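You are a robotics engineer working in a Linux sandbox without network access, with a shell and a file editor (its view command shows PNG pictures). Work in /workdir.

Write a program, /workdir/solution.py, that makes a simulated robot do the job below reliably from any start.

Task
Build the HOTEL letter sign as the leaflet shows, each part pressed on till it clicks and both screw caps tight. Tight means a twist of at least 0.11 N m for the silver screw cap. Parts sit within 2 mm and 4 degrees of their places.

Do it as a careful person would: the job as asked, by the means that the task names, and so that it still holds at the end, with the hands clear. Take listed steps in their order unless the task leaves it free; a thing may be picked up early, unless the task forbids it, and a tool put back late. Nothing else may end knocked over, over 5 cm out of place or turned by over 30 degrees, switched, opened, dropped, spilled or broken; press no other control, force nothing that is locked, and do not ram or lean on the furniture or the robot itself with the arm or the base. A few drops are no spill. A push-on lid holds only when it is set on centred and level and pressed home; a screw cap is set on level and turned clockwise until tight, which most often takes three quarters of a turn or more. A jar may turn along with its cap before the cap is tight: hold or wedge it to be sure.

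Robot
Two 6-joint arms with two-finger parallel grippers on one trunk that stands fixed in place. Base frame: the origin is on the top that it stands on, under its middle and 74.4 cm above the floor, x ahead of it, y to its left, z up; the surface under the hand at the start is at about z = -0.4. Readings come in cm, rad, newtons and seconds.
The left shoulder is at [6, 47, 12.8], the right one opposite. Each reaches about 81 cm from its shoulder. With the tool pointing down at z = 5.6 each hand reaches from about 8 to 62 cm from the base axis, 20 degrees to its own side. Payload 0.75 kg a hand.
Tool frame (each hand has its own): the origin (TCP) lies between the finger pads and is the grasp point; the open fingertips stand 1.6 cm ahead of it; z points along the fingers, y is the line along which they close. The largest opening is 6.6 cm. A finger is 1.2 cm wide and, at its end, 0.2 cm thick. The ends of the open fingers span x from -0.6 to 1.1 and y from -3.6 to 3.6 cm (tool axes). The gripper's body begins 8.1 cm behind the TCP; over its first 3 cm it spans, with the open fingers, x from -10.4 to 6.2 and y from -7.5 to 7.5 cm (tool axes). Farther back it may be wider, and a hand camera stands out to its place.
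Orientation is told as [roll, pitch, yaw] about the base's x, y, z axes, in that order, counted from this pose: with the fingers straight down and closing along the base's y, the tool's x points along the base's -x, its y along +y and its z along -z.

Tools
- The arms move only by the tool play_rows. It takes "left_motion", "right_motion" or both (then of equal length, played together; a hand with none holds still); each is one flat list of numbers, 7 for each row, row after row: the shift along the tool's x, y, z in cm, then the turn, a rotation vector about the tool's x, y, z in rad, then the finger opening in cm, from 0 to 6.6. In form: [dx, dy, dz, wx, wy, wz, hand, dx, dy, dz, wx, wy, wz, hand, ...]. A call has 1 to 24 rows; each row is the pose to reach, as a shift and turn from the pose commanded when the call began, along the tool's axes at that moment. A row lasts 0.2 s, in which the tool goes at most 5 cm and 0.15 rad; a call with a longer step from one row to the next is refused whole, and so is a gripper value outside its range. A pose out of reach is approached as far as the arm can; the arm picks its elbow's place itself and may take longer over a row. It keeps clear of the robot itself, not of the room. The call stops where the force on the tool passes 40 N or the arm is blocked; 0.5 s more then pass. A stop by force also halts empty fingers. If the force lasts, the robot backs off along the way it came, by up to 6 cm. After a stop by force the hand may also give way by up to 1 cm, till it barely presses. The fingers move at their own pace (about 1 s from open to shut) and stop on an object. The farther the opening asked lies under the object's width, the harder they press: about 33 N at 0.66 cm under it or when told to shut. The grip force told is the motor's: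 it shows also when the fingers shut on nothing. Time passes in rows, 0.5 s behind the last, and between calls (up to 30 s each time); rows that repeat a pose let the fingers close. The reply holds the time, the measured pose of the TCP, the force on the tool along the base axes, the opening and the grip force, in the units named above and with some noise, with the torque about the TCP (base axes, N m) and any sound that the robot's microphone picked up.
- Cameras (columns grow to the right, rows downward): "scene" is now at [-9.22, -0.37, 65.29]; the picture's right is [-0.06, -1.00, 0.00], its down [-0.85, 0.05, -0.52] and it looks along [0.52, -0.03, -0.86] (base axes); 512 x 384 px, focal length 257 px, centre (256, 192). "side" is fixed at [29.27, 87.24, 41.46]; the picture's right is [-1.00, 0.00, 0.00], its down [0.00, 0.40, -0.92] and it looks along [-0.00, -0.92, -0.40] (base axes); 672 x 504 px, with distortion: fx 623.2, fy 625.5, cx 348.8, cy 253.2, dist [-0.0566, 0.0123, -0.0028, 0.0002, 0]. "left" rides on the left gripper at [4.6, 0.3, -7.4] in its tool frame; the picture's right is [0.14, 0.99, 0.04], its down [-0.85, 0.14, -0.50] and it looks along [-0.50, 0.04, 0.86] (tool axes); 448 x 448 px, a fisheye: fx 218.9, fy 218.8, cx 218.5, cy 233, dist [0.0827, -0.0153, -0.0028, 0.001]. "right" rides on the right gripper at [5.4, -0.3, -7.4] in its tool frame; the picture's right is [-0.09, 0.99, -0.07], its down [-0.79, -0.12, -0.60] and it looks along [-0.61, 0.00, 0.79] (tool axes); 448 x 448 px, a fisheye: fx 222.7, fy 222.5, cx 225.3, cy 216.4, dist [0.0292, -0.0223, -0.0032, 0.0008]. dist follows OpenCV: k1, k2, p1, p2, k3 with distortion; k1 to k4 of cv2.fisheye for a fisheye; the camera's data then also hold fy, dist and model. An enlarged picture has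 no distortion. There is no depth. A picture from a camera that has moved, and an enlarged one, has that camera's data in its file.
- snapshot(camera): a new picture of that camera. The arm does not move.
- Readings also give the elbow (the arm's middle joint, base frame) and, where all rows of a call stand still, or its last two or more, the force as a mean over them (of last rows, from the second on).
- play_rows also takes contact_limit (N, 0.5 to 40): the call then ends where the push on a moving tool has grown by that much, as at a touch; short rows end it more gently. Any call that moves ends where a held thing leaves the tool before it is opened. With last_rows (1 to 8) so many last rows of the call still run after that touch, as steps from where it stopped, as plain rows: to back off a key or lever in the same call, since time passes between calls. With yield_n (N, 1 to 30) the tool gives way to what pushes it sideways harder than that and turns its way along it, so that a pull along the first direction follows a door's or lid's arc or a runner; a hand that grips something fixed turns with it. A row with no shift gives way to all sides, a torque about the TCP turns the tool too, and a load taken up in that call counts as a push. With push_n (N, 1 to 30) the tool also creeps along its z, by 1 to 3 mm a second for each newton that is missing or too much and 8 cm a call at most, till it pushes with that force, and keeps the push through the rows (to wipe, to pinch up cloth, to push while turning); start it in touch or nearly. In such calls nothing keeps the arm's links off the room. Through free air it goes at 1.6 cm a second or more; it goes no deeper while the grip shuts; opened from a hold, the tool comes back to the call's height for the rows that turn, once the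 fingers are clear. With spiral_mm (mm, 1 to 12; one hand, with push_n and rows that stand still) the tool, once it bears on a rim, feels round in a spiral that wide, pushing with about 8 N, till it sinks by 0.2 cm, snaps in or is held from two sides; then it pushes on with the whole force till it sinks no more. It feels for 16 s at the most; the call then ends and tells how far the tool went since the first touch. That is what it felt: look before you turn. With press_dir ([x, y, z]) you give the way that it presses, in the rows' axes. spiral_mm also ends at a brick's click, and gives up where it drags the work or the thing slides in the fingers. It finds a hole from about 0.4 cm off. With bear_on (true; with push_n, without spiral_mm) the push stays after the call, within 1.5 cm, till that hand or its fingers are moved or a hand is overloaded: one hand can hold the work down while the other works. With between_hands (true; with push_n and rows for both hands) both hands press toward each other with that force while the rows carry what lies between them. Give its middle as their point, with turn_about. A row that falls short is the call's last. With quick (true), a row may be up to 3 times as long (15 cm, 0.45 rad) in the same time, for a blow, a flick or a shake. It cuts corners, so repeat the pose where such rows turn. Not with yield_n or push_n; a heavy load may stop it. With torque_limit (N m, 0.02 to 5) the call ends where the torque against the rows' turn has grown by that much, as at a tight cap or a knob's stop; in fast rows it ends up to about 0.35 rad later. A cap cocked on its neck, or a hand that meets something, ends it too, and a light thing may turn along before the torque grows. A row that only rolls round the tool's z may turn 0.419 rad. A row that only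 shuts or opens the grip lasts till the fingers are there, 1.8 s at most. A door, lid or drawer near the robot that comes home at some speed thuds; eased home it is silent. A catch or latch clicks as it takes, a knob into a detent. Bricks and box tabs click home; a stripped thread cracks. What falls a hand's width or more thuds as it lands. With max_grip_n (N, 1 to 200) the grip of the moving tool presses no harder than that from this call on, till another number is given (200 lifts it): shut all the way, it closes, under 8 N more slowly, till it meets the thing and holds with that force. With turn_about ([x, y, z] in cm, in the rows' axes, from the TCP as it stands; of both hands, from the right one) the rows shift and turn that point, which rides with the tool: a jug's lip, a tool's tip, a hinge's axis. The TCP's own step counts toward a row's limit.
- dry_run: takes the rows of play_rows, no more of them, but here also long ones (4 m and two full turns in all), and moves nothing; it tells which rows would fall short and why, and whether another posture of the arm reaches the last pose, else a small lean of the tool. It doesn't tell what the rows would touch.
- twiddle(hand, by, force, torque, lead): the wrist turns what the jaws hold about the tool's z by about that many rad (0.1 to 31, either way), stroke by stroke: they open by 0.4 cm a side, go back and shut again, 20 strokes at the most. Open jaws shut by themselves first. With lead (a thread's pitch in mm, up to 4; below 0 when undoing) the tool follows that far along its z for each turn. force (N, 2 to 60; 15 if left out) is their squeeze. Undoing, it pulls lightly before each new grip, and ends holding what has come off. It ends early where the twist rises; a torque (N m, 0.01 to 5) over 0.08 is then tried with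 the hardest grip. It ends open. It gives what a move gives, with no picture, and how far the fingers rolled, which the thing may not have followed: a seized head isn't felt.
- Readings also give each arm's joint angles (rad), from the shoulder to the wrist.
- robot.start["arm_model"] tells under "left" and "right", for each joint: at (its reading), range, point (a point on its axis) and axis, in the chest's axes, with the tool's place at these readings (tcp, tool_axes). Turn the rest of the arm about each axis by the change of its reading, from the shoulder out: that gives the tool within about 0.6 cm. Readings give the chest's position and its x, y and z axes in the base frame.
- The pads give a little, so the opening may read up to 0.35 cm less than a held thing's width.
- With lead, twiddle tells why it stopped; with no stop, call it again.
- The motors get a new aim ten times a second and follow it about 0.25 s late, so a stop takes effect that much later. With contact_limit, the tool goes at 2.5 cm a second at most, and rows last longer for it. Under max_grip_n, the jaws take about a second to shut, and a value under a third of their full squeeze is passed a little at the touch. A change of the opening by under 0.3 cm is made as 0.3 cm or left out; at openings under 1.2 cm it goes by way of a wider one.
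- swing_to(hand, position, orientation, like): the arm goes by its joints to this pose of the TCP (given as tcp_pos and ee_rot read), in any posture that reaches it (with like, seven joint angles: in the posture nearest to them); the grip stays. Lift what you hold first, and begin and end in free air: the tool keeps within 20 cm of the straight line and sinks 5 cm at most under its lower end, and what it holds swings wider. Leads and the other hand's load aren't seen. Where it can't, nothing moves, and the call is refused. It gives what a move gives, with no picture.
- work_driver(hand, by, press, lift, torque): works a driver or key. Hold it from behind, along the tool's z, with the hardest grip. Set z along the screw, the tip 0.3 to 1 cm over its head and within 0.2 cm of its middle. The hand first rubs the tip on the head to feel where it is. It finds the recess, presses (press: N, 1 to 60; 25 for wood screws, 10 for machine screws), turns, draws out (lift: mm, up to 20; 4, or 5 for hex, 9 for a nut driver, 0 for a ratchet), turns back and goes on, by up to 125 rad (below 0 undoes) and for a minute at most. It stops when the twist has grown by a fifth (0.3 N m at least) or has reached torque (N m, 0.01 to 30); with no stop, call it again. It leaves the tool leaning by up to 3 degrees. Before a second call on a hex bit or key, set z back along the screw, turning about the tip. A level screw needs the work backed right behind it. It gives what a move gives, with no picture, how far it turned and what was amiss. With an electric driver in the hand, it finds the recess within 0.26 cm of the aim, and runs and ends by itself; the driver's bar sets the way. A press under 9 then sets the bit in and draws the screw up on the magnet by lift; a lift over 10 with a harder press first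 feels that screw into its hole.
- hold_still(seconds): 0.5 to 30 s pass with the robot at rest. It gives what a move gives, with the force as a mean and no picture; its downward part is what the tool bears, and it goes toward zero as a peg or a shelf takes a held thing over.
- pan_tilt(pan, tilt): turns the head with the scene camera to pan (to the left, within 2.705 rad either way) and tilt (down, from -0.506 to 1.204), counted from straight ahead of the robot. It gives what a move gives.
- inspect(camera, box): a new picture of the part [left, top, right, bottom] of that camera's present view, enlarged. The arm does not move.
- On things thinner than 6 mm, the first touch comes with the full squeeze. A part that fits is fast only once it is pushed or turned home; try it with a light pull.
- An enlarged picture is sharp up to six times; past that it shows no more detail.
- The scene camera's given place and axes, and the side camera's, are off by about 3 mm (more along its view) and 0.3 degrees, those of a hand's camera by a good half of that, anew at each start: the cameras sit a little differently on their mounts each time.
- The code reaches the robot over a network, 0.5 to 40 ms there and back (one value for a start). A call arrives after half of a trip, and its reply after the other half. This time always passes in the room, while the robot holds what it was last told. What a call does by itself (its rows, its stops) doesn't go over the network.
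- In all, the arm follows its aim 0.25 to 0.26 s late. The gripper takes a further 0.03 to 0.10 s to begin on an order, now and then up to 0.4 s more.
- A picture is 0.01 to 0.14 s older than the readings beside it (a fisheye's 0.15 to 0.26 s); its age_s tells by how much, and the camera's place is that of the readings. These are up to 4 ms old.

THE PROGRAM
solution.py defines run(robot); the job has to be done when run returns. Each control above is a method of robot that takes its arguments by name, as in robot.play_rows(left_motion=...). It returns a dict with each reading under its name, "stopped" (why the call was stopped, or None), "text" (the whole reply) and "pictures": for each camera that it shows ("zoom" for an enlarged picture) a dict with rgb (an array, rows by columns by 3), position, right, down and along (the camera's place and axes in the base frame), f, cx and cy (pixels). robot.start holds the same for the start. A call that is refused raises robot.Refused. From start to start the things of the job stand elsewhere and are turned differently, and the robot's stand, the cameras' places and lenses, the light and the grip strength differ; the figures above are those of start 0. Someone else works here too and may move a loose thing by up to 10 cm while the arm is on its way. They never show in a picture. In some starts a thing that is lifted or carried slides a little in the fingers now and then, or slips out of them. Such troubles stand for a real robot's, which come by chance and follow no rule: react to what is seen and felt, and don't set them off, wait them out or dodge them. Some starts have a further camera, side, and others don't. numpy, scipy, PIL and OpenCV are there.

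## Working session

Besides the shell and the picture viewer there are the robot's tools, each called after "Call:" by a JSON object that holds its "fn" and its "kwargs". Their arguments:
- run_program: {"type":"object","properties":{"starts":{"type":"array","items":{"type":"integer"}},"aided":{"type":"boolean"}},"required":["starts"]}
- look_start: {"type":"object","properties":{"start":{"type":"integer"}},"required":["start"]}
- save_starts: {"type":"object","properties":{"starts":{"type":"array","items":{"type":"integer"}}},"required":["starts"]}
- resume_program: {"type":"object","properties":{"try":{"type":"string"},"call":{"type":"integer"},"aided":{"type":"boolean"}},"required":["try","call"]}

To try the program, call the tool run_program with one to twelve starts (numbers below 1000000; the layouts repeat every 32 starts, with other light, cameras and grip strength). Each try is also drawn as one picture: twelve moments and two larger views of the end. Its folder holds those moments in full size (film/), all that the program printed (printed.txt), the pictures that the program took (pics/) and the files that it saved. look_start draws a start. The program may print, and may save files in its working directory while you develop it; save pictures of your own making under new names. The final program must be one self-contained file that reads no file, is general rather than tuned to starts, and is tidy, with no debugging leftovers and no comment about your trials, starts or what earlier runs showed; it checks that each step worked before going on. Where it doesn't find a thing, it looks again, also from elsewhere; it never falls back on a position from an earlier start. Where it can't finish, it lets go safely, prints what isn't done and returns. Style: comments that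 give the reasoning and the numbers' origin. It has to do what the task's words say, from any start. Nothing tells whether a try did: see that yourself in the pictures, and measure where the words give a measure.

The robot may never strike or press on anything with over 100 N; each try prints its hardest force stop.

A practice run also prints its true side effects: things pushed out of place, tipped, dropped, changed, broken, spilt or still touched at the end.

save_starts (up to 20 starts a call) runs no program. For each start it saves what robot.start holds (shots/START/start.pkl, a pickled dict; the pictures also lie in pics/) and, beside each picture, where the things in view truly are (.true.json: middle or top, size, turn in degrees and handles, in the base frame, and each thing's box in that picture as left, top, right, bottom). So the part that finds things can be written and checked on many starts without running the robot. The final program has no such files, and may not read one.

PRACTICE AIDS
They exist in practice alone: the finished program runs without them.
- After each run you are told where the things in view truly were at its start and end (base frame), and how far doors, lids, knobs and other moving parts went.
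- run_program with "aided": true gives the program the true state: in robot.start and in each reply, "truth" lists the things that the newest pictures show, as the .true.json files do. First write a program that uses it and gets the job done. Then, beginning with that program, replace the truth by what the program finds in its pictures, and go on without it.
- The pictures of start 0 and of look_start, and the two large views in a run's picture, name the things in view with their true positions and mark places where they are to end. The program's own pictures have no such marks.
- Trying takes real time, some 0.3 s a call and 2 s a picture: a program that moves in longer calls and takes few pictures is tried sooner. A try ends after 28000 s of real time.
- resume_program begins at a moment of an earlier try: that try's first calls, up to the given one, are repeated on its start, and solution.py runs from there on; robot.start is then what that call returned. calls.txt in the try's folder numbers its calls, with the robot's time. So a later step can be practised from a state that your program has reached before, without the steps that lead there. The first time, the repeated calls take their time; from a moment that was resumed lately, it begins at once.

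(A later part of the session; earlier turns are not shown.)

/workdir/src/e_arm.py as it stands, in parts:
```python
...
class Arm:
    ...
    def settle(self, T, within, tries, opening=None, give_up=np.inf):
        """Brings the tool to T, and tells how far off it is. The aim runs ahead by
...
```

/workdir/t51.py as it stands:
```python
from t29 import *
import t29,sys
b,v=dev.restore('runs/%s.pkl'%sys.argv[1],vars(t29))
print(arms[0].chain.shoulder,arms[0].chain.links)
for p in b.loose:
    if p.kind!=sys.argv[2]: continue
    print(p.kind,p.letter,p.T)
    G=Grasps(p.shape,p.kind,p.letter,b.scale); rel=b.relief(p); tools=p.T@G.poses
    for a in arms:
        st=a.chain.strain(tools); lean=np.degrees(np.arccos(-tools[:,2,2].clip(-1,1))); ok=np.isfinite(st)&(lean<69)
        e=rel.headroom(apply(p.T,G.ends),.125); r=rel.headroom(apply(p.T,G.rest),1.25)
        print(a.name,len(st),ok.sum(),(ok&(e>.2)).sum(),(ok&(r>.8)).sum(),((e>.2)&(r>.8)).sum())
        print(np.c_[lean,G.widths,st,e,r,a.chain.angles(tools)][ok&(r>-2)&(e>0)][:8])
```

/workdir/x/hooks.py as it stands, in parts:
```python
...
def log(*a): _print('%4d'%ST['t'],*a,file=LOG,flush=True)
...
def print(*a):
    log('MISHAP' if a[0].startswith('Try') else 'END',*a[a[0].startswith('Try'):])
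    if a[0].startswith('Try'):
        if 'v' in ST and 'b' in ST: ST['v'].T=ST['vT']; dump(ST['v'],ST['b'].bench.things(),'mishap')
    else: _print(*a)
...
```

```bash
cd /workdir && python3 t51.py 043_start143/065s block; cat src/d_chain.py
```

```text
[ 5.99 46.99 12.81] [30.59 30.   19.97]
block E [[ 1.    0.09  0.   59.17]
 [-0.09  1.    0.   24.93]
 [-0.   -0.    1.    0.7 ]
 [ 0.    0.    0.    1.  ]]
left 574 93 13 0 0
[]
right 574 0 0 0 0
[]


# --------------------------------------------------------------------------
# The arms
# --------------------------------------------------------------------------

DOWN = np.diag([-1.0, 1.0, -1.0])                  # the tool's axes at roll = pitch = yaw = 0


def spun(axis, angle):
    c, s = np.cos(angle), np.sin(angle)
    if axis == "x":
        return np.array([[1, 0, 0], [0, c, -s], [0, s, c]])
    if axis == "y":
        return np.array([[c, 0, s], [0, 1, 0], [-s, 0, c]])
    return np.array([[c, -s, 0], [s, c, 0], [0, 0, 1]])


class Chain:
    """One arm's kinematics: waist, shoulder, elbow, forearm roll, wrist bend, wrist roll.

    With all angles at zero the arm points straight up, and the joints turn
    about z, y, y, z, y, z. Lengths and ranges come from the robot's model.
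    """

    def __init__(self, model, chest):
        points = np.array(model["point"]) + chest
        tool = pose(np.array(model["tcp"]) + chest, turn_of(np.array(model["tool_axes"]).T))
        self.shoulder = points[1]
        self.links = norm(np.diff([points[1], points[3], points[5], tool[:3, 3]], axis=0))
        real = [0, 1, 3, 4, 5, 6]                  # the model's third joint is a dummy
        q = self.angles(tool)
        signs = np.sign((self.frames(q)[1] * np.array(model["axis"])[real]).sum(1))
        room = np.array(model["range"])[real] - np.array(model["at"])[real, None]
        self.limits = np.sort(q[:, None] + signs[:, None] * room)

    def frames(self, q):
        """The tool's pose, and each joint's axis and place."""
        R, p, axes, places = np.eye(3), self.shoulder, [], []
        lengths = (0, self.links[0], self.links[1], 0, self.links[2], 0)
        for axis, angle, length in zip("zyyzyz", q, lengths):
            R = R @ spun(axis, angle)
            axes.append(R[:, "xyz".index(axis)])
            places.append(p)
            p = p + length * R[:, 2]
        return pose(p, R), np.array(axes), np.array(places)

    def tool(self, q):
        return self.frames(q)[0]

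    def jacobian(self, q, point=None):
        T, axes, places = self.frames(q)
        return np.c_[np.cross(axes, (T[:3, 3] if point is None else point) - places), axes].T

    def leverage(self, q):
        """The lever (cm) that the hand's weight, some 12 cm behind the TCP, has on each joint."""
        T, axes, places = self.frames(q)
        arms = T[:3, 3] - 12 * T[:3, 2] - places
        return axes[:, 1] * arms[:, 0] - axes[:, 0] * arms[:, 1]

    def angles(self, T, least_bend=0.0):
        """The joint angles for a tool pose, or for each of many."""
        upper, fore, hand = self.links
        x, y, z = (T[..., :3, 3] - hand * T[..., :3, 2] - self.shoulder).T
        waist = np.arctan2(y, x)
        elbow = np.arccos(np.clip((x * x + y * y + z * z - upper ** 2 - fore ** 2)
                                  / (2 * upper * fore), -1, np.cos(least_bend)))
        shoulder = (np.arctan2(np.hypot(x, y), z)
                    - np.arctan2(fore * np.sin(elbow), upper + fore * np.cos(elbow)))
        # The rows of the tool's rotation, taken into the forearm's axes.
        a, b, c = (T[..., k, :3].T for k in range(3))
        a, b = a * np.cos(waist) + b * np.sin(waist), b * np.cos(waist) - a * np.sin(waist)
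        pitch = shoulder + elbow
        a, c = a * np.cos(pitch) - c * np.sin(pitch), c * np.cos(pitch) + a * np.sin(pitch)
        return np.array([waist, shoulder, elbow, np.arctan2(b[2], a[2]),
                         np.arccos(np.clip(c[2], -1, 1)), np.arctan2(c[1], -c[0])]).T

    def strain(self, poses):
        """0 for easy poses, up to 1 for a stretched arm or wrist, for an arm near the head's
        pole (on the base's axis) and for a hand near its own foot; infinite beyond that."""
        q, foot = self.angles(poses), self.shoulder[:2]
        way = poses[:, :2, 3] - self.links[2] * poses[:, :2, 2] - foot
        from_pole = norm(foot + unit(way) * np.clip(-unit(way) @ foot, 0, norm(way))[:, None])
        # By dry_run, the fingers' roots keep 14 cm from the foot's axis, 18 cm with the hand turned.
        from_foot = norm(poses[:, :2, 3] - 5.5 * poses[:, :2, 2] - foot) - 4 * ramp(abs(q[:, 5]), 0, 0.7)
        spare = np.minimum(q - self.limits[:, 0], self.limits[:, 1] - q)
        shares = np.array([ramp(q[:, 2], 0.8, 0.45) ** 2, ramp(q[:, 4], 0.7, 0.35),
                           ramp(from_pole, 14, 7), ramp(from_foot, 17, 15)])
        possible = (spare > (0.2, 0.08, 0.2, 1.0, 0.12, 0.3)).all(1) & (shares < 1).all(0)
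        return np.where(possible, shares.sum(0) + 0.04 * abs(q[:, 5]), np.inf)


def read_pose(reply, hand):
    roll, pitch, yaw = reply[hand + "_ee_rot"]
    return pose(reply[hand + "_tcp_pos"],
                spun("z", yaw) @ spun("y", pitch) @ spun("x", roll) @ DOWN)


def roll_pitch_yaw(T):
    R = T[:3, :3] @ DOWN
    return [np.arctan2(R[2, 1], R[2, 2]), -np.arcsin(R[2, 0]), np.arctan2(R[1, 0], R[0, 0])]


class Calibration:
    """Learns from the hand camera where the tool truly is (a Kalman filter).

    The readings are off by several degrees, but in an orderly way: each joint
    has an offset and bends with its load. The rest of the state ties the base
    to the scene camera's picture of the bench, which is shifted, tilted and
    (as the kit's size is only estimated) scaled about that camera.
    """

    PARTS = dict(offset=[0.035] * 6, bend=[0.02] * 6, shift=[0.6] * 3, tilt=[0.003] * 3,
                 scale=[0.012], tool=[0.1] * 3 + [0.004] * 3, local=[0.08] * 3 + [0.004] * 3)

    def __init__(self, chain, mount, eye):
        self.chain, self.mount, self.eye = chain, mount, eye
        self.deviations = np.concatenate(list(self.PARTS.values()))
        self.state, self.covariance = 0 * self.deviations, np.diag(self.deviations ** 2)
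        self.last_q = np.zeros(6)

    def poses(self, q, state=None):
        """The true poses of the tool and of its camera."""
        offset, bend, shift, tilt, scale, tool, local = np.split(
            self.state if state is None else state, (6, 12, 15, 18, 19, 25))
        T = self.chain.tool(q + offset + bend * self.chain.leverage(q) / 40)
        p = T[:3, 3]
        shift = shift + np.cross(tilt, p - self.chain.shoulder) + scale * (p - self.eye)
        T = moved(T, np.r_[shift, tilt] + local) @ pose(tool[:3], tool[3:])
        return T, T @ pose(self.mount[:3, 3] * (1 + scale), self.mount[:3, :3])

    def angles(self, T):
        """The readings at which the tool is truly at T, or as near as the arm gets."""
        read = T
        for _ in range(5):
            q = self.chain.angles(read, 0.2)
            read = self.chain.tool(q) @ inv(self.poses(q)[0]) @ T
        return np.clip(self.chain.angles(read, 0.2), *(self.chain.limits + (0.04, -0.04)).T)

    def _rates(self, q):
        camera = self.poses(q)[1]
        return np.array([gap(camera, self.poses(q, self.state + step)[1]) / 1e-3
                         for step in 1e-3 * np.eye(len(self.state))]).T

    def expect(self, q):
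        """The camera's pose and its covariance. What was learnt locally fades with distance."""
        keep = np.ones(len(self.state))
        keep[-6:] = 0.9 * np.exp(-norm(q - self.last_q) / 0.5)
        self.state, self.last_q = self.state * keep, q
        self.covariance = (self.covariance * np.outer(keep, keep)
                           + np.diag((1 - keep ** 2) * self.deviations ** 2))
        H = self._rates(q)
        return self.poses(q)[1], H @ self.covariance @ H.T

    def learn(self, q, camera, information):
        H, P = self._rates(q), self.covariance
        S = H @ P @ H.T
        for _ in range(3):
            self.state = self.state + P @ H.T @ np.linalg.solve(S, gap(self.poses(q)[1], camera))
        self.covariance = P - P @ H.T @ np.linalg.solve(np.eye(6) + information @ S, information) @ H @ P
```

```bash
cd /workdir && ./seg 043_start150 300 640 | cut -c1-150 | head -80
```

```text
 306 #34 look .97/229 [.15 -.12 .31] hold .95 [-.05 .01 0 .01 -0 -0] w 3.65
 311 MOVE module right [32.36 -8.47 2.14] -> [31.02 -11.89 1.7] seat lean 0 0 w 1.13 cost .1 wall 565
 322 #35 look .86/1115 [-.01 .02 -.09] part .97 [-.48 .18 0 0 -0 -.01] [1 0 0 .22]
 322 #35 look .86/1115 [-.01 .02 -.09] took False .97 w 6.60 miss [.36 -.46 4.74]
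 322 MOVE module right [31.88 -8.29 2.14] -> [31.02 -11.89 1.7] seat lean 0 0 w 1.13 cost .1 wall 573
 324 #36 look .87/1101 [-.05 .03 -.01] part .96 [-.01 .01 0 -0 0 -0] [1 0 0 .22]
 333 #37 look .87/788 [.05 -.01 -.01] took True .92 w 1.01 miss [-.07 -.05 -.08]
 337 #38 look .81/459 [-.06 -.05 -.04] hold .95 [.07 .01 -.25 0 -.03 0] w 1.01
 339 HEARD None stopped in row 6 (right hand): the held thing left the tool; the commanded pose is now the measured one [-.6 -1.4 2]
 339 MISHAP stopped in row 6 (right hand): the held thing left the tool; the commanded pose is now the measured one
 345 #39 SURVEY missing [] scale .943 [29.18 1.02 1.5]
 345 MOVE module left [51.24 6.57 1.05] -> [27.3 3.8 2.06] stage lean 20 20 w 1.27 cost 7.3 wall 603
 355 #40 look .92/660 [.01 .02 .01] part .79 [.01 .02 -0 0 -0 -0] [.98 -1 0 0]
 362 #41 look .91/431 [-0 .01 -.01] took True .80 w 1.24 miss [.02 -.07 -.11]
 366 #42 look .95/468 [.02 .03 .01] hold .84/0.82 [-.02 .04 .02 -.01 .02 0] w 1.24
 371 lower [-1.1 2.2 9.2]
 373 MOVE module right [27.24 3.85 2.06] -> [29.98 -17.61 2.54] stage lean 30 40 w 3.77 cost 4.3 wall 636
 384 #43 look .90/1092 [.02 .14 -.16] part .91 [-.17 .05 .02 -0 -0 .01] [1 -1 0 0]
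 394 #44 look .86/966 [.07 .08 -.02] took True .75 w 3.65 miss [-.02 .03 -.17]
 400 #45 look .96/250 [.01 -.1 -.17] hold .96 [.01 -0 .01 -0 -0 0] w 3.65
 406 MOVE module right [29.97 -17.67 2.14] -> [30.73 -4.54 1.7] seat lean 0 0 w 1.13 cost .2 wall 665
 410 #46 look .86/939 [-0 .02 .03] part .97 [-.43 .15 0 0 -0 .01] [1 0 0 .18]
 419 #47 look .83/574 [-.04 .05 0] took True .93 w 1.01 miss [.03 .06 -.04]
 423 #48 look .78/486 [0 -.13 .01] hold .86 [.09 .01 -.12 .01 .04 .01] w 1.01
 425 #49 look .88/276 [.07 .04 -.05] hold .88 [.01 -.02 .01 -0 -.03 0] w 1.01
 430 lower [-0 .04 .55 0 -0 0] [0 .04 .53 0 -0 0] [-.9 -2.7 10]
 435 HEARD snap None [-2.5 -1.4 6.7]
 435 push 0 [.03 .02 .05 -.01 -.01 -.01] [30.58 -4.58 1.7] [-2.5 -1.4 6.7]
 437 MOVE module right [31.17 -11.77 1.93] -> [15.27 1.73 .7] stage lean 11 30 w 3.77 cost 4.2 wall 718
 442 #50 look .83/1198 [.04 -.02 -.03] part .80 [-.02 -.13 -.9 -.6 .12 -.07] [0 0 -1 -1]
 442 #50 look .83/1198 [.04 -.02 -.03] took False .59/0.59 w 6.60 miss [-.77 -.31 5.75]
 442 MISHAP there is no way to grasp the module
 451 #51 SURVEY missing [] scale .943 [29.14 1.02 1.5]
 451 MISHAP there is no way to grasp the module
 451 #52 SURVEY missing [('module' '')] scale .943 [29.14 1.02 1.5]
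 451 #53 SURVEY missing [('module' '')] scale .943 [29.14 1.02 1.5]
 515 #55 SURVEY missing [('module' '')] scale .943 [29.14 1.02 1.5]
 527 #57 SURVEY missing [('module' '')] scale .943 [29.14 1.02 1.5]
 542 #59 SURVEY missing [] scale .943 [29.14 1.02 1.5]
 542 MOVE module right [27.45 4.97 2.08] -> [29.98 -17.61 2.54] stage lean 30 40 w 3.77 cost 4.3 wall 900
 553 #60 look .90/1116 [-.07 0 -.12] part .00 [-.25 .19 .1 .15 -1.56 .04] [0 -1 -1 -.72]
 553 #60 look .90/1116 [-.07 0 -.12] took None .08/0.09 w 6.60 miss [-1.57 -.2 4.76]
 553 MISHAP the part isn't where it was
 562 #61 SURVEY missing [('module' '')] scale .943 [29.14 1.02 1.5]
 562 #62 SURVEY missing [('module' '')] scale .943 [29.14 1.02 1.5]
 605 #64 SURVEY missing [] scale .943 [29.14 1.02 1.5]
 605 MOVE module left [23.59 7.82 2.07] -> [31.97 -16.97 2.54] stage lean 30 40 w 3.77 cost 4.5 wall 1006
 616 #65 look .88/934 [.17 .12 .16] part .65 [.65 -.61 -0 0 -0 .06] [0 0 -1 -1]
 616 #65 look .88/934 [.17 .12 .16] took False .65/0.63 w 6.56 miss [.7 .87 4.83]
 616 MOVE module left [24.24 7.21 2.07] -> [31.97 -16.97 2.54] stage lean 30 40 w 3.77 cost 4.5 wall 1014
 619 #66 look .88/1011 [-.03 .02 -.04] part .79 [.09 .14 -.72 0 -0 -.06] [0 0 -1 -1]
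 619 #66 look .88/1011 [-.03 .02 -.04] took False .58/0.60 w 6.56 miss [.89 .12 5.38]
 619 MISHAP there is no way to grasp the module
 628 #67 SURVEY missing [('module' '')] scale .943 [29.14 1.02 1.5]
 628 #68 SURVEY missing [('module' '')] scale .943 [29.14 1.02 1.5]
```

```bash
cd /workdir && ./seg 043_start151 1000 1210 | cut -c1-170 | head -70
```

```text
1001 HEARD snap None [1 .8 23.8]
1001 push 24 [26.16 14.62 4.65] [1 .8 23.8]
1002 push 0 [26.15 14.65 4.68] [-.2 -1.7 1.9]
1003 MOVE bar right [47.76 -15.31 1.27] -> [20.44 -.76 1.88] seat lean 0 0 w 1.17 cost 3.9 wall 1330
1011 #115 look .98/309 [-.13 -.12 -.06] part .94 [.05 .11 -0 0 0 -.01] 
1019 #116 look .97/153 [.05 -.03 -.02] took True .94 w 1.05 miss [-.07 -0 -.17]
1026 #117 look .92/831 [-.05 .05 .13] hold .98 [.02 0 -.01 -0 -0 0] w 1.05
1029 #118 look .93/694 [-.03 -.02 -.16] hold .98 [.05 .01 -.01 -0 -.01 0] w 1.05
1038 lower [.27 -.64 .73 -.02 -.13 -0] [.28 -.62 .64 -.02 -.13 -0] [-1.4 -3.5 10.5]
1040 push 2 [-.14 -.64 .39 -.03 -.11 -.01] [20.33 .83 1.92] [2 -.4 10.5]
1041 push 2 [-.15 -.6 .38 -.03 -.1 -.01] [20.32 .87 1.91] [0 -8.3 9.7]
1044 lower [-.15 -.59 .38 -.03 -.1 -.01] [-.13 -.59 .38 -.03 -.11 -.01] [-1.4 -2.9 9.3]
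1049 #119 look .93/683 [-.01 -.04 -0] STANDS .90 [.01 -.19 .14 -.04 0 -0]
1056 lower [-1.8 -2 9.7]
1057 push 18 [20.52 -.68 2.96] [1.1 1.2 18.5]
1058 push 24 [20.53 -.69 2.96] [.2 -1.3 24.6]
1060 push 29 [20.53 -.69 2.96] [.8 .8 30]
1061 HEARD None stopped in row 4 (right hand): the force on the tool passed its limit at 40 N (the readings are from after the stop); t
1061 MISHAP stopped in row 4 (right hand): the force on the tool passed its limit at 40 N (the readings are from after the stop); the c
1070 #120 SURVEY missing [] scale .976 [25.14 -.72 1.5]
1077 #121 look .78/598 [-.12 -.02 -.07] STANDS .87 [-.16 -.02 .84 .07 -.01 .01]
1077 MISHAP the part isn't in its seat
1085 #122 SURVEY missing [] scale .976 [25.12 -.72 1.51]
1085 MISHAP the part has to come out again
1085 #123 SURVEY missing [('bar' '')] scale .976 [25.14 -.72 1.51]
1085 #124 SURVEY missing [('bar' '')] scale .976 [25.14 -.72 1.5]
1107 #126 SURVEY missing [('bar' '')] scale .976 [25.14 -.72 1.5]
1110 #128 SURVEY missing [('bar' '')] scale .976 [25.14 -.72 1.5]
1114 #130 SURVEY missing [('bar' '')] scale .976 [25.14 -.72 1.5]
1118 #132 SURVEY missing [('bar' '')] scale .976 [25.14 -.72 1.5]
1126 #134 SURVEY missing [('bar' '')] scale .976 [25.14 -.72 1.5]
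1129 #136 SURVEY missing [('bar' '')] scale .976 [25.14 -.72 1.5]
1133 #138 SURVEY missing [('bar' '')] scale .976 [25.14 -.72 1.5]
1136 #140 SURVEY missing [] scale .976 [25.14 -.72 1.5]
1136 MOVE bar right [20.36 -.79 1.81] -> [20.46 -.77 1.88] seat lean 10 10 w 1.17 cost 4.7 wall 1494
1144 #141 look .94/1223 [.01 -.06 -.05] part .96 [-.05 -.09 -.18 -.02 -.3 -.01] 
1144 #141 look .94/1223 [.01 -.06 -.05] took False .48/0.70 w 6.58 miss [.57 -.65 5.5]
1144 MISHAP there is no way to grasp the bar
1154 #142 SURVEY missing [('bar' '')] scale .976 [25.14 -.72 1.5]
1154 #143 SURVEY missing [('bar' '')] scale .976 [25.14 -.72 1.5]
1172 #145 SURVEY missing [('bar' '')] scale .976 [25.14 -.72 1.5]
1176 #147 SURVEY missing [('bar' '')] scale .976 [25.14 -.72 1.5]
1179 #149 SURVEY missing [('bar' '')] scale .976 [25.14 -.72 1.5]
1183 #151 SURVEY missing [('bar' '')] scale .976 [25.14 -.72 1.5]
1191 #153 SURVEY missing [('bar' '')] scale .976 [25.14 -.72 1.5]
1194 #155 SURVEY missing [('bar' '')] scale .976 [25.14 -.72 1.5]
1199 #157 SURVEY missing [('bar' '')] scale .976 [25.14 -.72 1.5]
1203 #159 SURVEY missing [('bar' '')] scale .976 [25.14 -.72 1.5]
1203 MISHAP a part is nowhere to be seen
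```

```bash
cd /workdir && ./crop 043_start150 50 043_start151 119 121 141; grep -E "HEARD|MISHAP|MOVE" runs/043_start151/log.txt | awk '$1>1200' | grep -v "nowhere\|isn't where" | cut -c1-130 | head -40; grep -E "HEARD" runs/043_start151/log.txt | awk '$1>1200' | cut -c1-150 | head
```

```text
1264 MOVE bar  left [19.96 -1.18  2.5 ] -> [42.    0.    6.59] stage lean 15 46 w 1.66 cost 4.4 wall 1656
1274 MOVE bar  left [20.02 -1.19  2.1 ] -> [42.    0.    6.59] stage lean 10 46 w 1.66 cost 4.9 wall 1665
1277 MOVE bar  left [19.69 -0.97  2.98] -> [20.46 -0.77  1.87] seat lean 28 0 w 1.17 cost 5.4 wall 1668
1281 MOVE bar  left [20.41 -1.41  2.1 ] -> [42.    0.    6.59] stage lean 20 48 w 1.66 cost 5.2 wall 1673
1284 MOVE bar  left [20.28 -1.33  1.82] -> [20.46 -0.77  1.87] seat lean 15 0 w 1.17 cost 5.5 wall 1677
1344 MOVE bar  right [20.53 -1.12  2.1 ] -> [34.    0.    8.61] stage lean 30 52 w 1.66 cost 6.7 wall 1758
1353 MOVE bar  left [20.27 -0.92  2.02] -> [20.46 -0.77  1.87] seat lean 16 0 w 1.17 cost 6.7 wall 1764
1420 MISHAP there is no way to grasp the bar
1722 MOVE bar  left [20.42 -1.08  1.64] -> [42.    0.    6.59] stage lean 12 45 w 1.66 cost 5.0 wall 2234
1736 MOVE bar  right [20.01 -0.67  2.1 ] -> [42.    0.    6.58] stage lean 20 48 w 1.66 cost 5.1 wall 2244
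1747 MOVE bar  right [19.83 -0.81  2.18] -> [20.46 -0.77  1.87] seat lean 25 10 w 1.17 cost 6.0 wall 2253
1751 MOVE bar  right [20.19 -1.67  2.53] -> [34.    0.    8.61] stage lean 34 48 w 1.66 cost 8.1 wall 2258
1756 MOVE bar  right [20.04 -1.12  2.09] -> [42.    0.    6.58] stage lean 20 48 w 1.66 cost 5.2 wall 2263
1759 MOVE bar  right [19.71 -1.14  2.61] -> [20.46 -0.77  1.87] seat lean 28 0 w 1.17 cost 6.3 wall 2267
1763 MOVE bar  left [20.33 -0.88  2.35] -> [34.    0.    8.61] stage lean 22 46 w 1.66 cost 9.7 wall 2272
1788 MISHAP the fingers didn't get the part
1796 MOVE bar  right [20.54 -0.8   1.92] -> [20.44 -0.77  1.89] seat lean 10 10 w 1.17 cost 5.6 wall 2301
1813 MOVE bar  right [20.55 -0.81  1.92] -> [20.45 -0.77  1.88] seat lean 0 0 w 1.17 cost 6.5 wall 2324
1905 MOVE bar  right [20.56 -0.81  1.91] -> [20.46 -0.77  1.88] seat lean 10 10 w 1.17 cost 7.2 wall 2442
1926 MOVE bar  right [20.55 -0.81  1.91] -> [20.46 -0.77  1.88] seat lean 9 10 w 1.17 cost 7.6 wall 2466
2014 MOVE bar  right [20.55 -0.81  1.9 ] -> [20.47 -0.77  1.87] seat lean 9 9 w 1.17 cost 7.8 wall 2573
2031 MOVE bar  left [20.56 -0.81  1.91] -> [20.47 -0.77  1.87] seat lean 9 9 w 1.17 cost 7.9 wall 2591
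2084    HEARD snap None [ 0.6 -1.4 17.1]
2086 MOVE cap  left [21.99 35.98  1.12] -> [20.45 20.46  2.22] seat lean 0 0 w 2.08 cost 0.1 wall 2652
2258 MOVE cap  left [14.84 36.02  0.28] -> [36.3  -3.8   1.16] stage lean 30 30 w 2.08 cost 5.0 wall 2846
2284 MOVE cap  right [36.32 -3.59  1.16] -> [ 20.88 -22.     2.23] seat lean 0 0 w 2.08 cost 0.1 wall 2870
2437    HEARD None stopped in row 4 (right hand): the held thing left the tool; the commanded pose is now the measured one [0.1 1.
2437 MISHAP stopped in row 4 (right hand): the held thing left the tool; the commanded pose is now the measured one
4541 MISHAP the part isn't in its seat
11500 MISHAP the part isn't in its seat
2084    HEARD snap None [ 0.6 -1.4 17.1]
2437    HEARD None stopped in row 4 (right hand): the held thing left the tool; the commanded pose is now the measured one [0.1 1.  0. ]
```

View /workdir/v/a.png

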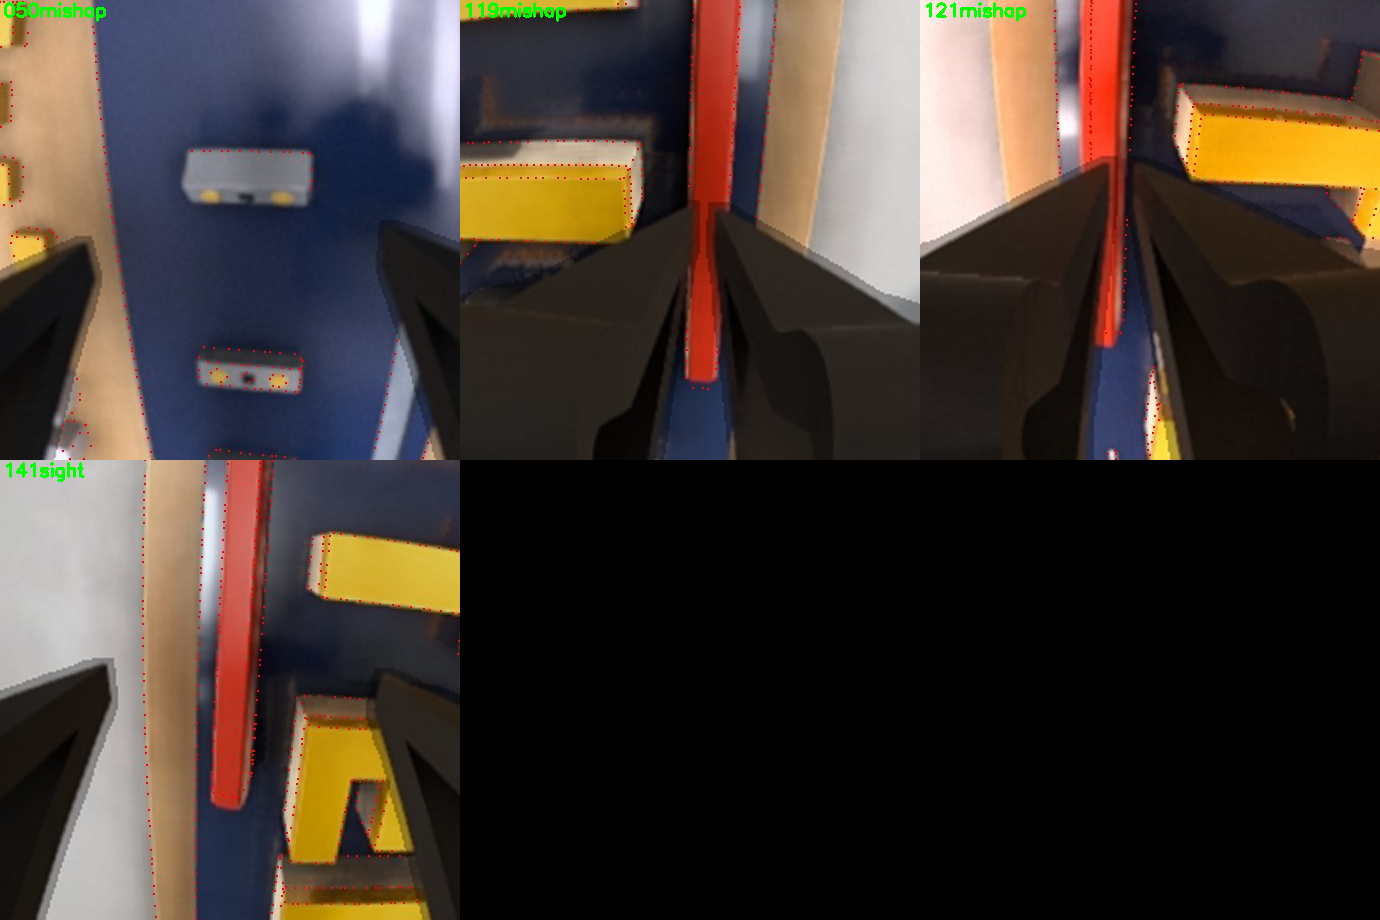

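```bash
cd /workdir && ./seg 043_start151 2280 2560 | cut -c1-150 | head -40; ./seg 043_start151 4480 4620 | cut -c1-150 | head -24; tail -5 runs/043_start151/log.txt | cut -c1-150
```

```text
2281 lower [-1.5 2.1 4]
2284 MOVE cap right [36.32 -3.59 1.16] -> [20.88 -22 2.23] seat lean 0 0 w 2.08 cost .1 wall 2870
2293 #383 look .94/579 [.07 -.1 -.03] part .85 [-.05 -.08 -.06 -0 0 -0] 
2302 #384 look .93/352 [.07 .03 -.05] took True .83 w 2.03 miss [-.14 -.14 -.17]
2306 #385 look .93/460 [.17 -.23 -.04] hold .93 [-.05 -0 0 0 .02 -0] w 2.03
2309 #386 look .90/412 [.1 -.04 -.03] hold .94 [-.01 -0 0 -0 -0 0] w 2.03
2314 lower [-0 .02 1.08 0 -0 -0] [-.02 -.03 .25 .01 .02 -0] [1.5 -.2 1.8]
2318 push 0 [-.07 -.01 .23 .01 .02 -.01] [20.7 -22.39 2.21] [1.7 1.9 4.4]
2326 TWIST [-.02 -.04 -.03 -.04 .02 -.12 .11 .09 .09 .1 .05 .04] w 1.99
2340 #387 look .96/374 [.07 -.17 -.02] STANDS .80 [.1 -.06 .28 .01 -.01 -0]
2364 TWIST [.06 .1 .1 .04 .1 .08 .08 .07 .07 .04 .08 .03] w 1.99
2377 #388 look .96/397 [-.01 0 .01] STANDS .74 [-.04 .04 .09 0 0 0]
2401 TWIST [.04 .04 .05 .12 .09 .12 .04 .1 .1 .11 .06 .09] w 2.03
2414 #389 look .96/426 [.03 -.03 -.02] STANDS .91 [.04 -.06 .15 .03 -.01 -0]
2437 HEARD None stopped in row 4 (right hand): the held thing left the tool; the commanded pose is now the measured one [.1 1 0]
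2437 MISHAP stopped in row 4 (right hand): the held thing left the tool; the commanded pose is now the measured one
2444 #390 SURVEY missing [] scale .976 [25.05 -.79 1.48]
2461 settle off .61
2461 #391 look .88/410 [-.17 -.02 -.01] STANDS .81 [.03 -.09 .06 .01 -.01 -0]
2464 settle off .72
2477 settle off .51
2477 #392 look .89/430 [-.09 .04 -0] STANDS .75 [.01 .02 .02 -.01 -.01 -0]
2482 settle off .64
2496 settle off .66
2496 #393 look .88/452 [-.01 -.02 -.01] STANDS .80 [.02 .05 -.05 -.01 -.02 0]
2499 settle off .62
2513 settle off .58
2513 #394 look .89/441 [-.04 .01 .01] STANDS .82 [.02 0 0 -.02 -.02 0]
2518 settle off .72
2531 settle off .60
2531 #395 look .88/447 [-0 -.03 .01] STANDS .78 [.01 .04 -.01 -0 -.01 0]
2534 settle off .64
2548 settle off .54
2548 #396 look .89/431 [-.01 -.04 -.03] STANDS .89 [.08 -.08 .14 .03 0 -0]
2551 settle off .63
4491 settle off .56
4491 #506 look .88/418 [-.01 -.01 .01] STANDS .83 [.11 -.04 .14 -.01 .02 -0]
4494 settle off .78
4507 settle off .50
4507 #507 look .88/409 [.03 .01 .01] STANDS .87 [.03 -.01 .03 -.02 -.02 -0]
4510 settle off .65
4524 settle off .55
4524 #508 look .89/428 [-.06 -.05 -.01] STANDS .87 [.06 -.07 .12 .03 .01 -0]
4527 settle off .70
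4541 settle off .67
4541 #509 look .90/457 [0 .01 -0] STANDS .67 [-.03 .02 .03 .01 .02 0]
4541 MISHAP the part isn't in its seat
4551 #510 SURVEY missing [] scale .976 [25.05 -.79 1.48]
4567 settle off .51
4567 #511 look .88/432 [0 -.01 -0] STANDS .82 [.07 -.08 .09 .02 0 -0]
4570 settle off .62
4584 settle off .66
4584 #512 look .88/449 [-.03 .01 .01] STANDS .88 [.11 .02 .06 .01 .01 -0]
4589 settle off .70
4602 settle off .62
4602 #513 look .89/443 [0 -0 -.02] STANDS .69 [.01 -.02 .05 .03 .02 -0]
4605 settle off .62
4619 settle off .55
4619 #514 look .89/441 [-.01 -.03 -.01] STANDS .81 [.07 -.08 .11 .02 .01 -0]
11500    settle off 0.70
11500    #854 look 0.87/428 [-0.01 -0.07  0.  ] STANDS 0.68 [-0.03  0.04 -0.01  0.01  0.01  0.  ]
11500 MISHAP the part isn't in its seat
11509 #855 SURVEY missing [('block', 'H'), ('block', 'O')] scale 0.976 [25.05 -0.79  1.48]
11509 END Not done: block 1, block 2, cap 2
```

```bash
cd /workdir && python3 - <<'E'
import numpy as np
np.set_printoptions(precision=3,suppress=True,linewidth=220)
a=np.loadtxt('runs/043_start151/settle.txt')
for r in a[(a[:,0]>2400)&(a[:,0]<2500)]: print(int(r[0]),r[1:4],r[4:10].round(2),r[10:16],r[16:22])
E
awk '$2>2420 && $2<2470 || $3>2420 && $3<2470' runs/043_start151/calls.txt | cut -c1-200 | head -50; sed -n 1,3p runs/043_start151/calls.txt | cut -c1-200
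```

```text
2414 [0. 0. 0.] [ 1.03  0.17  2.01 -0.03  0.99 -2.6 ] [0. 0. 0. 0. 0. 0.] [-0.004 -0.005  0.004  0.001  0.001 -0.004]
2417 [0. 1. 0.] [ 1.03  0.2   2.03 -0.03  0.93 -2.6 ] [0. 0. 0. 0. 0. 0.] [ 0.004 -0.001  0.002 -0.002  0.001  0.006]
2419 [0. 1. 1.] [ 1.03  0.2   2.03 -0.03  0.93 -2.6 ] [-0.003  0.    -0.002  0.001 -0.001 -0.004] [ 0.001 -0.005  0.006  0.001 -0.    -0.003]
2421 [0. 1. 2.] [ 1.03  0.2   2.03 -0.03  0.93 -2.6 ] [-0.003  0.002 -0.004  0.    -0.001 -0.003] [-0.002  0.002 -0.003  0.    -0.    -0.003]
2459 [0. 0. 0.] [ 1.03  0.16  2.   -0.03  0.99 -2.61] [0. 0. 0. 0. 0. 0.] [-0.003 -0.     0.003  0.     0.001 -0.004]
2461 [0. 0. 1.] [ 1.03  0.16  2.   -0.03  0.99 -2.61] [ 0.002  0.    -0.002 -0.    -0.001  0.003] [ 0.002 -0.003  0.002 -0.003 -0.004  0.004]
2464 [0. 1. 0.] [ 1.03  0.19  2.02 -0.02  0.93 -2.61] [0. 0. 0. 0. 0. 0.] [-0.002  0.001 -0.003 -0.001  0.001 -0.003]
2475 [0. 0. 0.] [ 1.03  0.16  2.   -0.02  1.   -2.61] [0. 0. 0. 0. 0. 0.] [-0.    -0.003  0.001 -0.001 -0.    -0.004]
2477 [0. 0. 1.] [ 1.03  0.16  2.   -0.02  1.   -2.61] [ 0.     0.002 -0.     0.     0.     0.003] [-0.003  0.001  0.002 -0.001 -0.002 -0.001]
2480 [0. 1. 0.] [ 1.02  0.19  2.02 -0.02  0.93 -2.61] [0. 0. 0. 0. 0. 0.] [-0.002 -0.     0.003 -0.003  0.001 -0.004]
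2482 [0. 1. 1.] [ 1.02  0.19  2.02 -0.02  0.93 -2.61] [ 0.001  0.    -0.002  0.002 -0.     0.003] [ 0.    -0.002  0.001  0.002 -0.001  0.002]
2494 [0. 0. 0.] [ 1.02  0.16  2.   -0.02  1.   -2.61] [0. 0. 0. 0. 0. 0.] [-0.    -0.004  0.006  0.    -0.003 -0.003]
2496 [0. 0. 1.] [ 1.02  0.16  2.   -0.02  1.   -2.61] [ 0.     0.003 -0.004 -0.     0.002  0.002] [ 0.001  0.    -0.004 -0.003  0.003  0.005]
2499 [0. 1. 0.] [ 1.02  0.19  2.02 -0.02  0.93 -2.61] [0. 0. 0. 0. 0. 0.] [-0.    -0.     0.003 -0.003 -0.006 -0.001]
1532 2421.6 s play_rows
1533 2422.6 s play_rows
1534 2423.9 s play_rows
1535 2425.2 s play_rows
1536 2426.6 s play_rows
1537 2427.9 s play_rows
1538 2429.3 s play_rows
1539 2430.6 s play_rows
1540 2432.0 s play_rows
1541 2433.3 s play_rows
1542 2434.7 s play_rows
1543 2436.0 s play_rows
1544 2437.7 s play_rows
1545 2438.9 s play_rows
1546 2440.3 s play_rows
1547 2441.0 s swing_to
1548 2444.9 s play_rows
1549 2444.9 s snapshot
1550 2445.0 s inspect
1551 2445.0 s inspect
1552 2445.1 s inspect
1553 2445.1 s inspect
1554 2445.1 s inspect
1555 2445.2 s inspect
1556 2445.2 s inspect
1557 2445.2 s inspect
1558 2445.3 s inspect
1559 2445.3 s inspect
1560 2445.4 s inspect
1561 2445.4 s inspect
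1562 2449.7 s play_rows
1563 2453.0 s play_rows
1564 2456.4 s play_rows
1565 2459.1 s play_rows
1566 2461.1 s play_rows
1567 2461.1 s snapshot
1568 2464.0 s play_rows
1569 2468.6 s play_rows
1 1.1 s hold_still
2 1.1 s snapshot
3 2.1 s hold_still
```

```bash
cd /workdir && cat > t56.py <<'E'
import glob,re,sys,numpy as np
num=lambda s:[float(x) for x in re.findall(r'-?\d+\.?\d*',s)]
out=[]
for f in sorted(glob.glob('runs/0[34]*/log.txt')):
    L=open(f).read().split('\n'); cur=None
    for i,l in enumerate(L):
        if 'MOVE' in l: cur=' bar ' in l and 'seat' in l; lows=0; ps=[]
        if not cur: continue
        if 'hold' in l: ps=[]
        if 'push' in l and l.count('[')==3: ps.append((num(l.split('[')[1])[1],num(l.split('[')[3])[1]))
        if 'lower' in l and l.count('[')==3 and ps:
            o=num(l.split('[')[2]); st=next((num(m.split('[')[-1]) for m in L[i+1:i+3] if 'STANDS' in m),None)
            nxt=next((m for m in L[i+1:] if 'HEARD' in m or 'MISHAP' in m),'')
            out.append((abs(o[1]),f.split('/')[1],len(ps),ps[0][0],o[:5],st and st[:4],nxt.split()[1:5]))
print(len(out),np.round(np.percentile([o[0] for o in out],[50,75,90,95]),2))
for o in sorted(out)[-12:]: print(*o[1:])
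print()
for o in out:
    if o[-1][1:2]!=['snap']: print(*o[1:])
E
python3 t56.py | tr -d ",'"; cat src/c_fit.py | sed -n 1,400p | grep -n "def \|class " ; grep -n "def spread" -A10 src/*.py
```

```text
61 [0.33 0.45 0.58 0.61]
036_start123 5 -0.59 [-0.09 -0.47 0.19 -0.03 -0.1] [-0.02 0.02 0.02 0.01] [HEARD snap None []
034_start107 5 -0.55 [-0.07 -0.48 0.21 -0.02 -0.1] None [HEARD None stopped in]
043_start145 4 -0.51 [-0.11 -0.48 0.2 -0.03 -0.1] None []
036_start125 4 0.62 [0.09 0.51 0.13 0.02 0.1] [0.03 -0.12 0.13 0.02] [HEARD snap None []
034_start113 4 0.59 [0.14 0.56 0.34 0.02 0.1] [0.02 -0.04 0.13 0.01] [HEARD snap None [-1.]
032_start93 4 0.62 [0.1 0.58 0.19 0.03 0.1] None []
043_start151 2 -0.64 [-0.13 -0.59 0.38 -0.03 -0.11] [0.01 -0.19 0.14 -0.04] [HEARD None stopped in]
031_start81 4 -0.64 [-0.08 -0.61 0.31 -0.03 -0.1] [-0.02 -0.02 -0.01 0.01] [HEARD snap None [-1.3]
031_start87 3 -0.68 [-0.09 -0.61 0.29 -0.03 -0.1] [-0.03 -0.01 -0.08 0.03] [HEARD snap None []
036_start140 4 -0.66 [-0.05 -0.61 0.28 -0.04 -0.1] [-0.0 -0.03 0.15 -0.01] [HEARD snap None []
034_start114 3 0.7 [0.11 0.64 0.26 0.03 0.1] [0.03 0.02 0.23 0.02] [HEARD snap None [-0.4]
032_start89 4 -0.63 [-0.22 -0.68 0.36 -0.03 -0.1] [-0.01 -0.01 -0.03 -0.01] [MISHAP there is no]

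031_start72 6 0.52 [-0.16 0.45 0.15 0.03 -0.09] None []
032_start89 5 -0.66 [-0.07 -0.11 -0.12 -0.0 -0.11] [0.01 -0.01 -0.02 -0.01] [HEARD None stopped in]
032_start89 4 -0.63 [-0.22 -0.68 0.36 -0.03 -0.1] [-0.01 -0.01 -0.03 -0.01] [MISHAP there is no]
032_start93 4 0.62 [0.1 0.58 0.19 0.03 0.1] None []
033_start97 4 0.47 [0.13 0.32 0.16 0.02 0.1] [0.01 0.04 -0.03 0.0] [HEARD None stopped in]
034_start102 5 -0.48 [-0.01 -0.41 0.09 -0.02 -0.1] None []
034_start104 7 0.65 [-0.15 0.31 0.02 0.02 -0.09] None []
034_start107 5 -0.55 [-0.07 -0.48 0.21 -0.02 -0.1] None [HEARD None stopped in]
034_start110 5 -0.69 [-0.08 -0.44 0.08 -0.02 -0.1] None [HEARD None stopped in]
043_start130 5 -0.36 [-0.17 -0.33 0.19 -0.03 -0.1] None [MISHAP the part "isnt"]
043_start145 4 -0.51 [-0.11 -0.48 0.2 -0.03 -0.1] None []
043_start151 2 -0.64 [-0.13 -0.59 0.38 -0.03 -0.11] [0.01 -0.19 0.14 -0.04] [HEARD None stopped in]
7:def hidden(eye, points, bodies):
20:def visible_edges(view, bodies, others=(), spacing=3.0):
52:def in_picture(view, points, tangents):
57:def edge_rates(view, T, points, tangents):
65:def nearest_edges(view, pixels, along, reach):
83:class Fit:
87:    def __init__(self, T, information, along, agreement):
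94:def refine(view, points, tangents, T, prior, stiffness, reaches=(5, 4, 3, 2, 2, 2)):
109:def doubled(along):
114:def spread(shift, turn, axes=np.eye(3)):
120:def match(view, T, points, tangents, covariance, tries=4):
152:def agreements(view, origin, arms, tangents, steps):
161:def own_edges(view, body, others):
167:def fit_body(view, body, others, covariance):
src/c_fit.py:114:def spread(shift, turn, axes=np.eye(3)):
src/c_fit.py-115-    """A pose's covariance from standard deviations (one number, or one for each axis)."""
src/c_fit.py-116-    root = np.kron(np.eye(2), axes[:3, :3]) * np.r_[np.broadcast_to(shift, 3), np.broadcast_to(turn, 3)]
src/c_fit.py-117-    return root @ root.T
src/c_fit.py-118-
src/c_fit.py-119-
src/c_fit.py-120-def match(view, T, points, tangents, covariance, tries=4):
src/c_fit.py-121-    """Like refine, but first combs through all poses that the covariance allows."""
src/c_fit.py-122-    prior, starts = T, [T]
src/c_fit.py-123-    some = np.linspace(0, len(points) - 1, min(len(points), 120)).astype(int)
src/c_fit.py-124-    arms, t = points[some] @ T[:3, :3].T, tangents[some] @ T[:3, :3].T
```

```bash
cd /workdir && cat >> t56.py <<'E'
E
sed -e 's/len(ps),ps\[0\]\[0\],o\[:5\]/[(round(a*np.sign(-ps[0][0]),2),int(abs(b))) for a,b in ps],o[2]/' -e '/^print()/,$d' -e 's/sorted(out)\[-12:\]/sorted(out)[::3]/' t56.py > t57.py; python3 t57.py | sed 's/np.float64//g' | tr -d ",'()" | cut -c1-170; grep -n "groove\|bar_" src/b_shapes.py
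```

```text
61 [0.33 0.45 0.58 0.61]
032_start90 [-0.6 0 -0.59 5 -0.09 1 -0.03 6 -0.01 9] 0.05 [0.05 0.12 -0.22 -0.04] [HEARD snap None []
032_start103 [-0.78 1 -0.66 2 -0.49 6 -0.1 4 -0.09 7 -0.06 13] 0.13 [-0.03 0.07 0.08 -0.01] [HEARD snap None [-0.1]
036_start122 [-0.69 1 -0.69 4 -0.35 6 0.06 4 0.06 8] 0.08 [0.06 0.01 0.21 0.02] [HEARD snap None []
032_start82 [-0.59 0 -0.62 0 -0.14 4 -0.08 3 -0.07 10] 0.42 [0.04 -0.08 0.16 0.02] [HEARD snap None [-1.]
032_start89 [-0.66 1 -0.64 5 -0.19 1 -0.11 0 -0.11 9] -0.12 [0.01 -0.01 -0.02 -0.01] [HEARD None stopped in]
032_start92 [-0.58 1 -0.35 0 -0.21 2 0.2 4 0.2 7 0.21 7 0.23 14] -0.05 [0.02 0.06 -0.01 -0.01] [HEARD snap None [-0.1]
041_start128 [-0.82 0 -0.82 0 -0.64 3 -0.49 2 -0.14 5 -0.13 8 -0.12 10] -0.02 [-0.01 -0.01 0.08 0.0] [HEARD snap None []
032_start91 [-0.55 0 -0.53 1 -0.25 4 -0.24 7 -0.23 11] 0.28 [-0.06 -0.04 0.14 -0.0] [HEARD snap None [-0.8]
031_start74 [-0.61 1 -0.61 1 -0.38 1 -0.36 6 -0.32 11] 0.14 [-0.01 -0.03 0.17 -0.01] [HEARD snap None []
043_start142 [-0.4 3 -0.39 0 -0.33 2 -0.32 5 -0.32 11] 0.19 [-0.04 0.06 0.1 -0.01] [HEARD snap None []
043_start130 [-0.36 2 -0.34 0 -0.34 1 -0.33 7 -0.31 10] 0.19 None [MISHAP the part "isnt"]
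032_start83 [-0.55 3 -0.55 0 -0.39 2 0.0 3 0.3 6 0.35 8] 0.13 [-0.02 -0.01 0.08 -0.01] [HEARD snap None [-1.2]
041_start133 [-0.47 2 -0.41 1 -0.36 6 -0.35 10] 0.31 [0.02 -0.01 0.06 0.0] [HEARD snap None []
034_start102 [-0.48 3 -0.48 2 -0.42 4 -0.44 7 -0.43 12] 0.09 None []
034_start110 [-0.69 0 -0.65 1 -0.39 3 -0.38 7 -0.37 12] 0.08 None [HEARD None stopped in]
034_start111 [-0.54 5 -0.49 5 -0.49 3 -0.48 6 -0.46 16] 0.17 [0.01 -0.02 0.23 -0.02] [HEARD snap None [-1.1]
036_start144 [-0.57 1 -0.57 1 -0.49 5 -0.48 7 -0.47 12] 0.2 [-0.0 -0.01 0.27 -0.02] [HEARD snap None [-0.6]
043_start145 [-0.51 2 -0.49 2 -0.49 5 -0.49 9] 0.2 None []
032_start93 [-0.62 1 -0.6 1 -0.6 6 -0.6 12] 0.19 None []
031_start87 [-0.68 0 -0.66 2 -0.62 10] 0.29 [-0.03 -0.01 -0.08 0.03] [HEARD snap None []
032_start89 [-0.63 2 -0.69 4 -0.68 7 -0.68 15] 0.36 [-0.01 -0.01 -0.03 -0.01] [MISHAP there is no]
11:    pitch=7.8, row_y=1.4, groove_y=-4.8,           # letter spacing; letter and bar lines
12:    play=0.03, slot_z=0.46, groove_z=0.46,         # the recesses' clearance and depths
21:    bar_x=0.6, bar_y=9.0, bar_z=1.7, module_bevel=0.1, bar_bevel=0.18,
203:    groove = [rectangle(0, s["groove_y"], s["bar_y"] + s["play"], s["bar_x"] + s["play"])]
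205:    for recesses, depth in ((groove, s["groove_z"]), (slots, s["slot_z"])):
```

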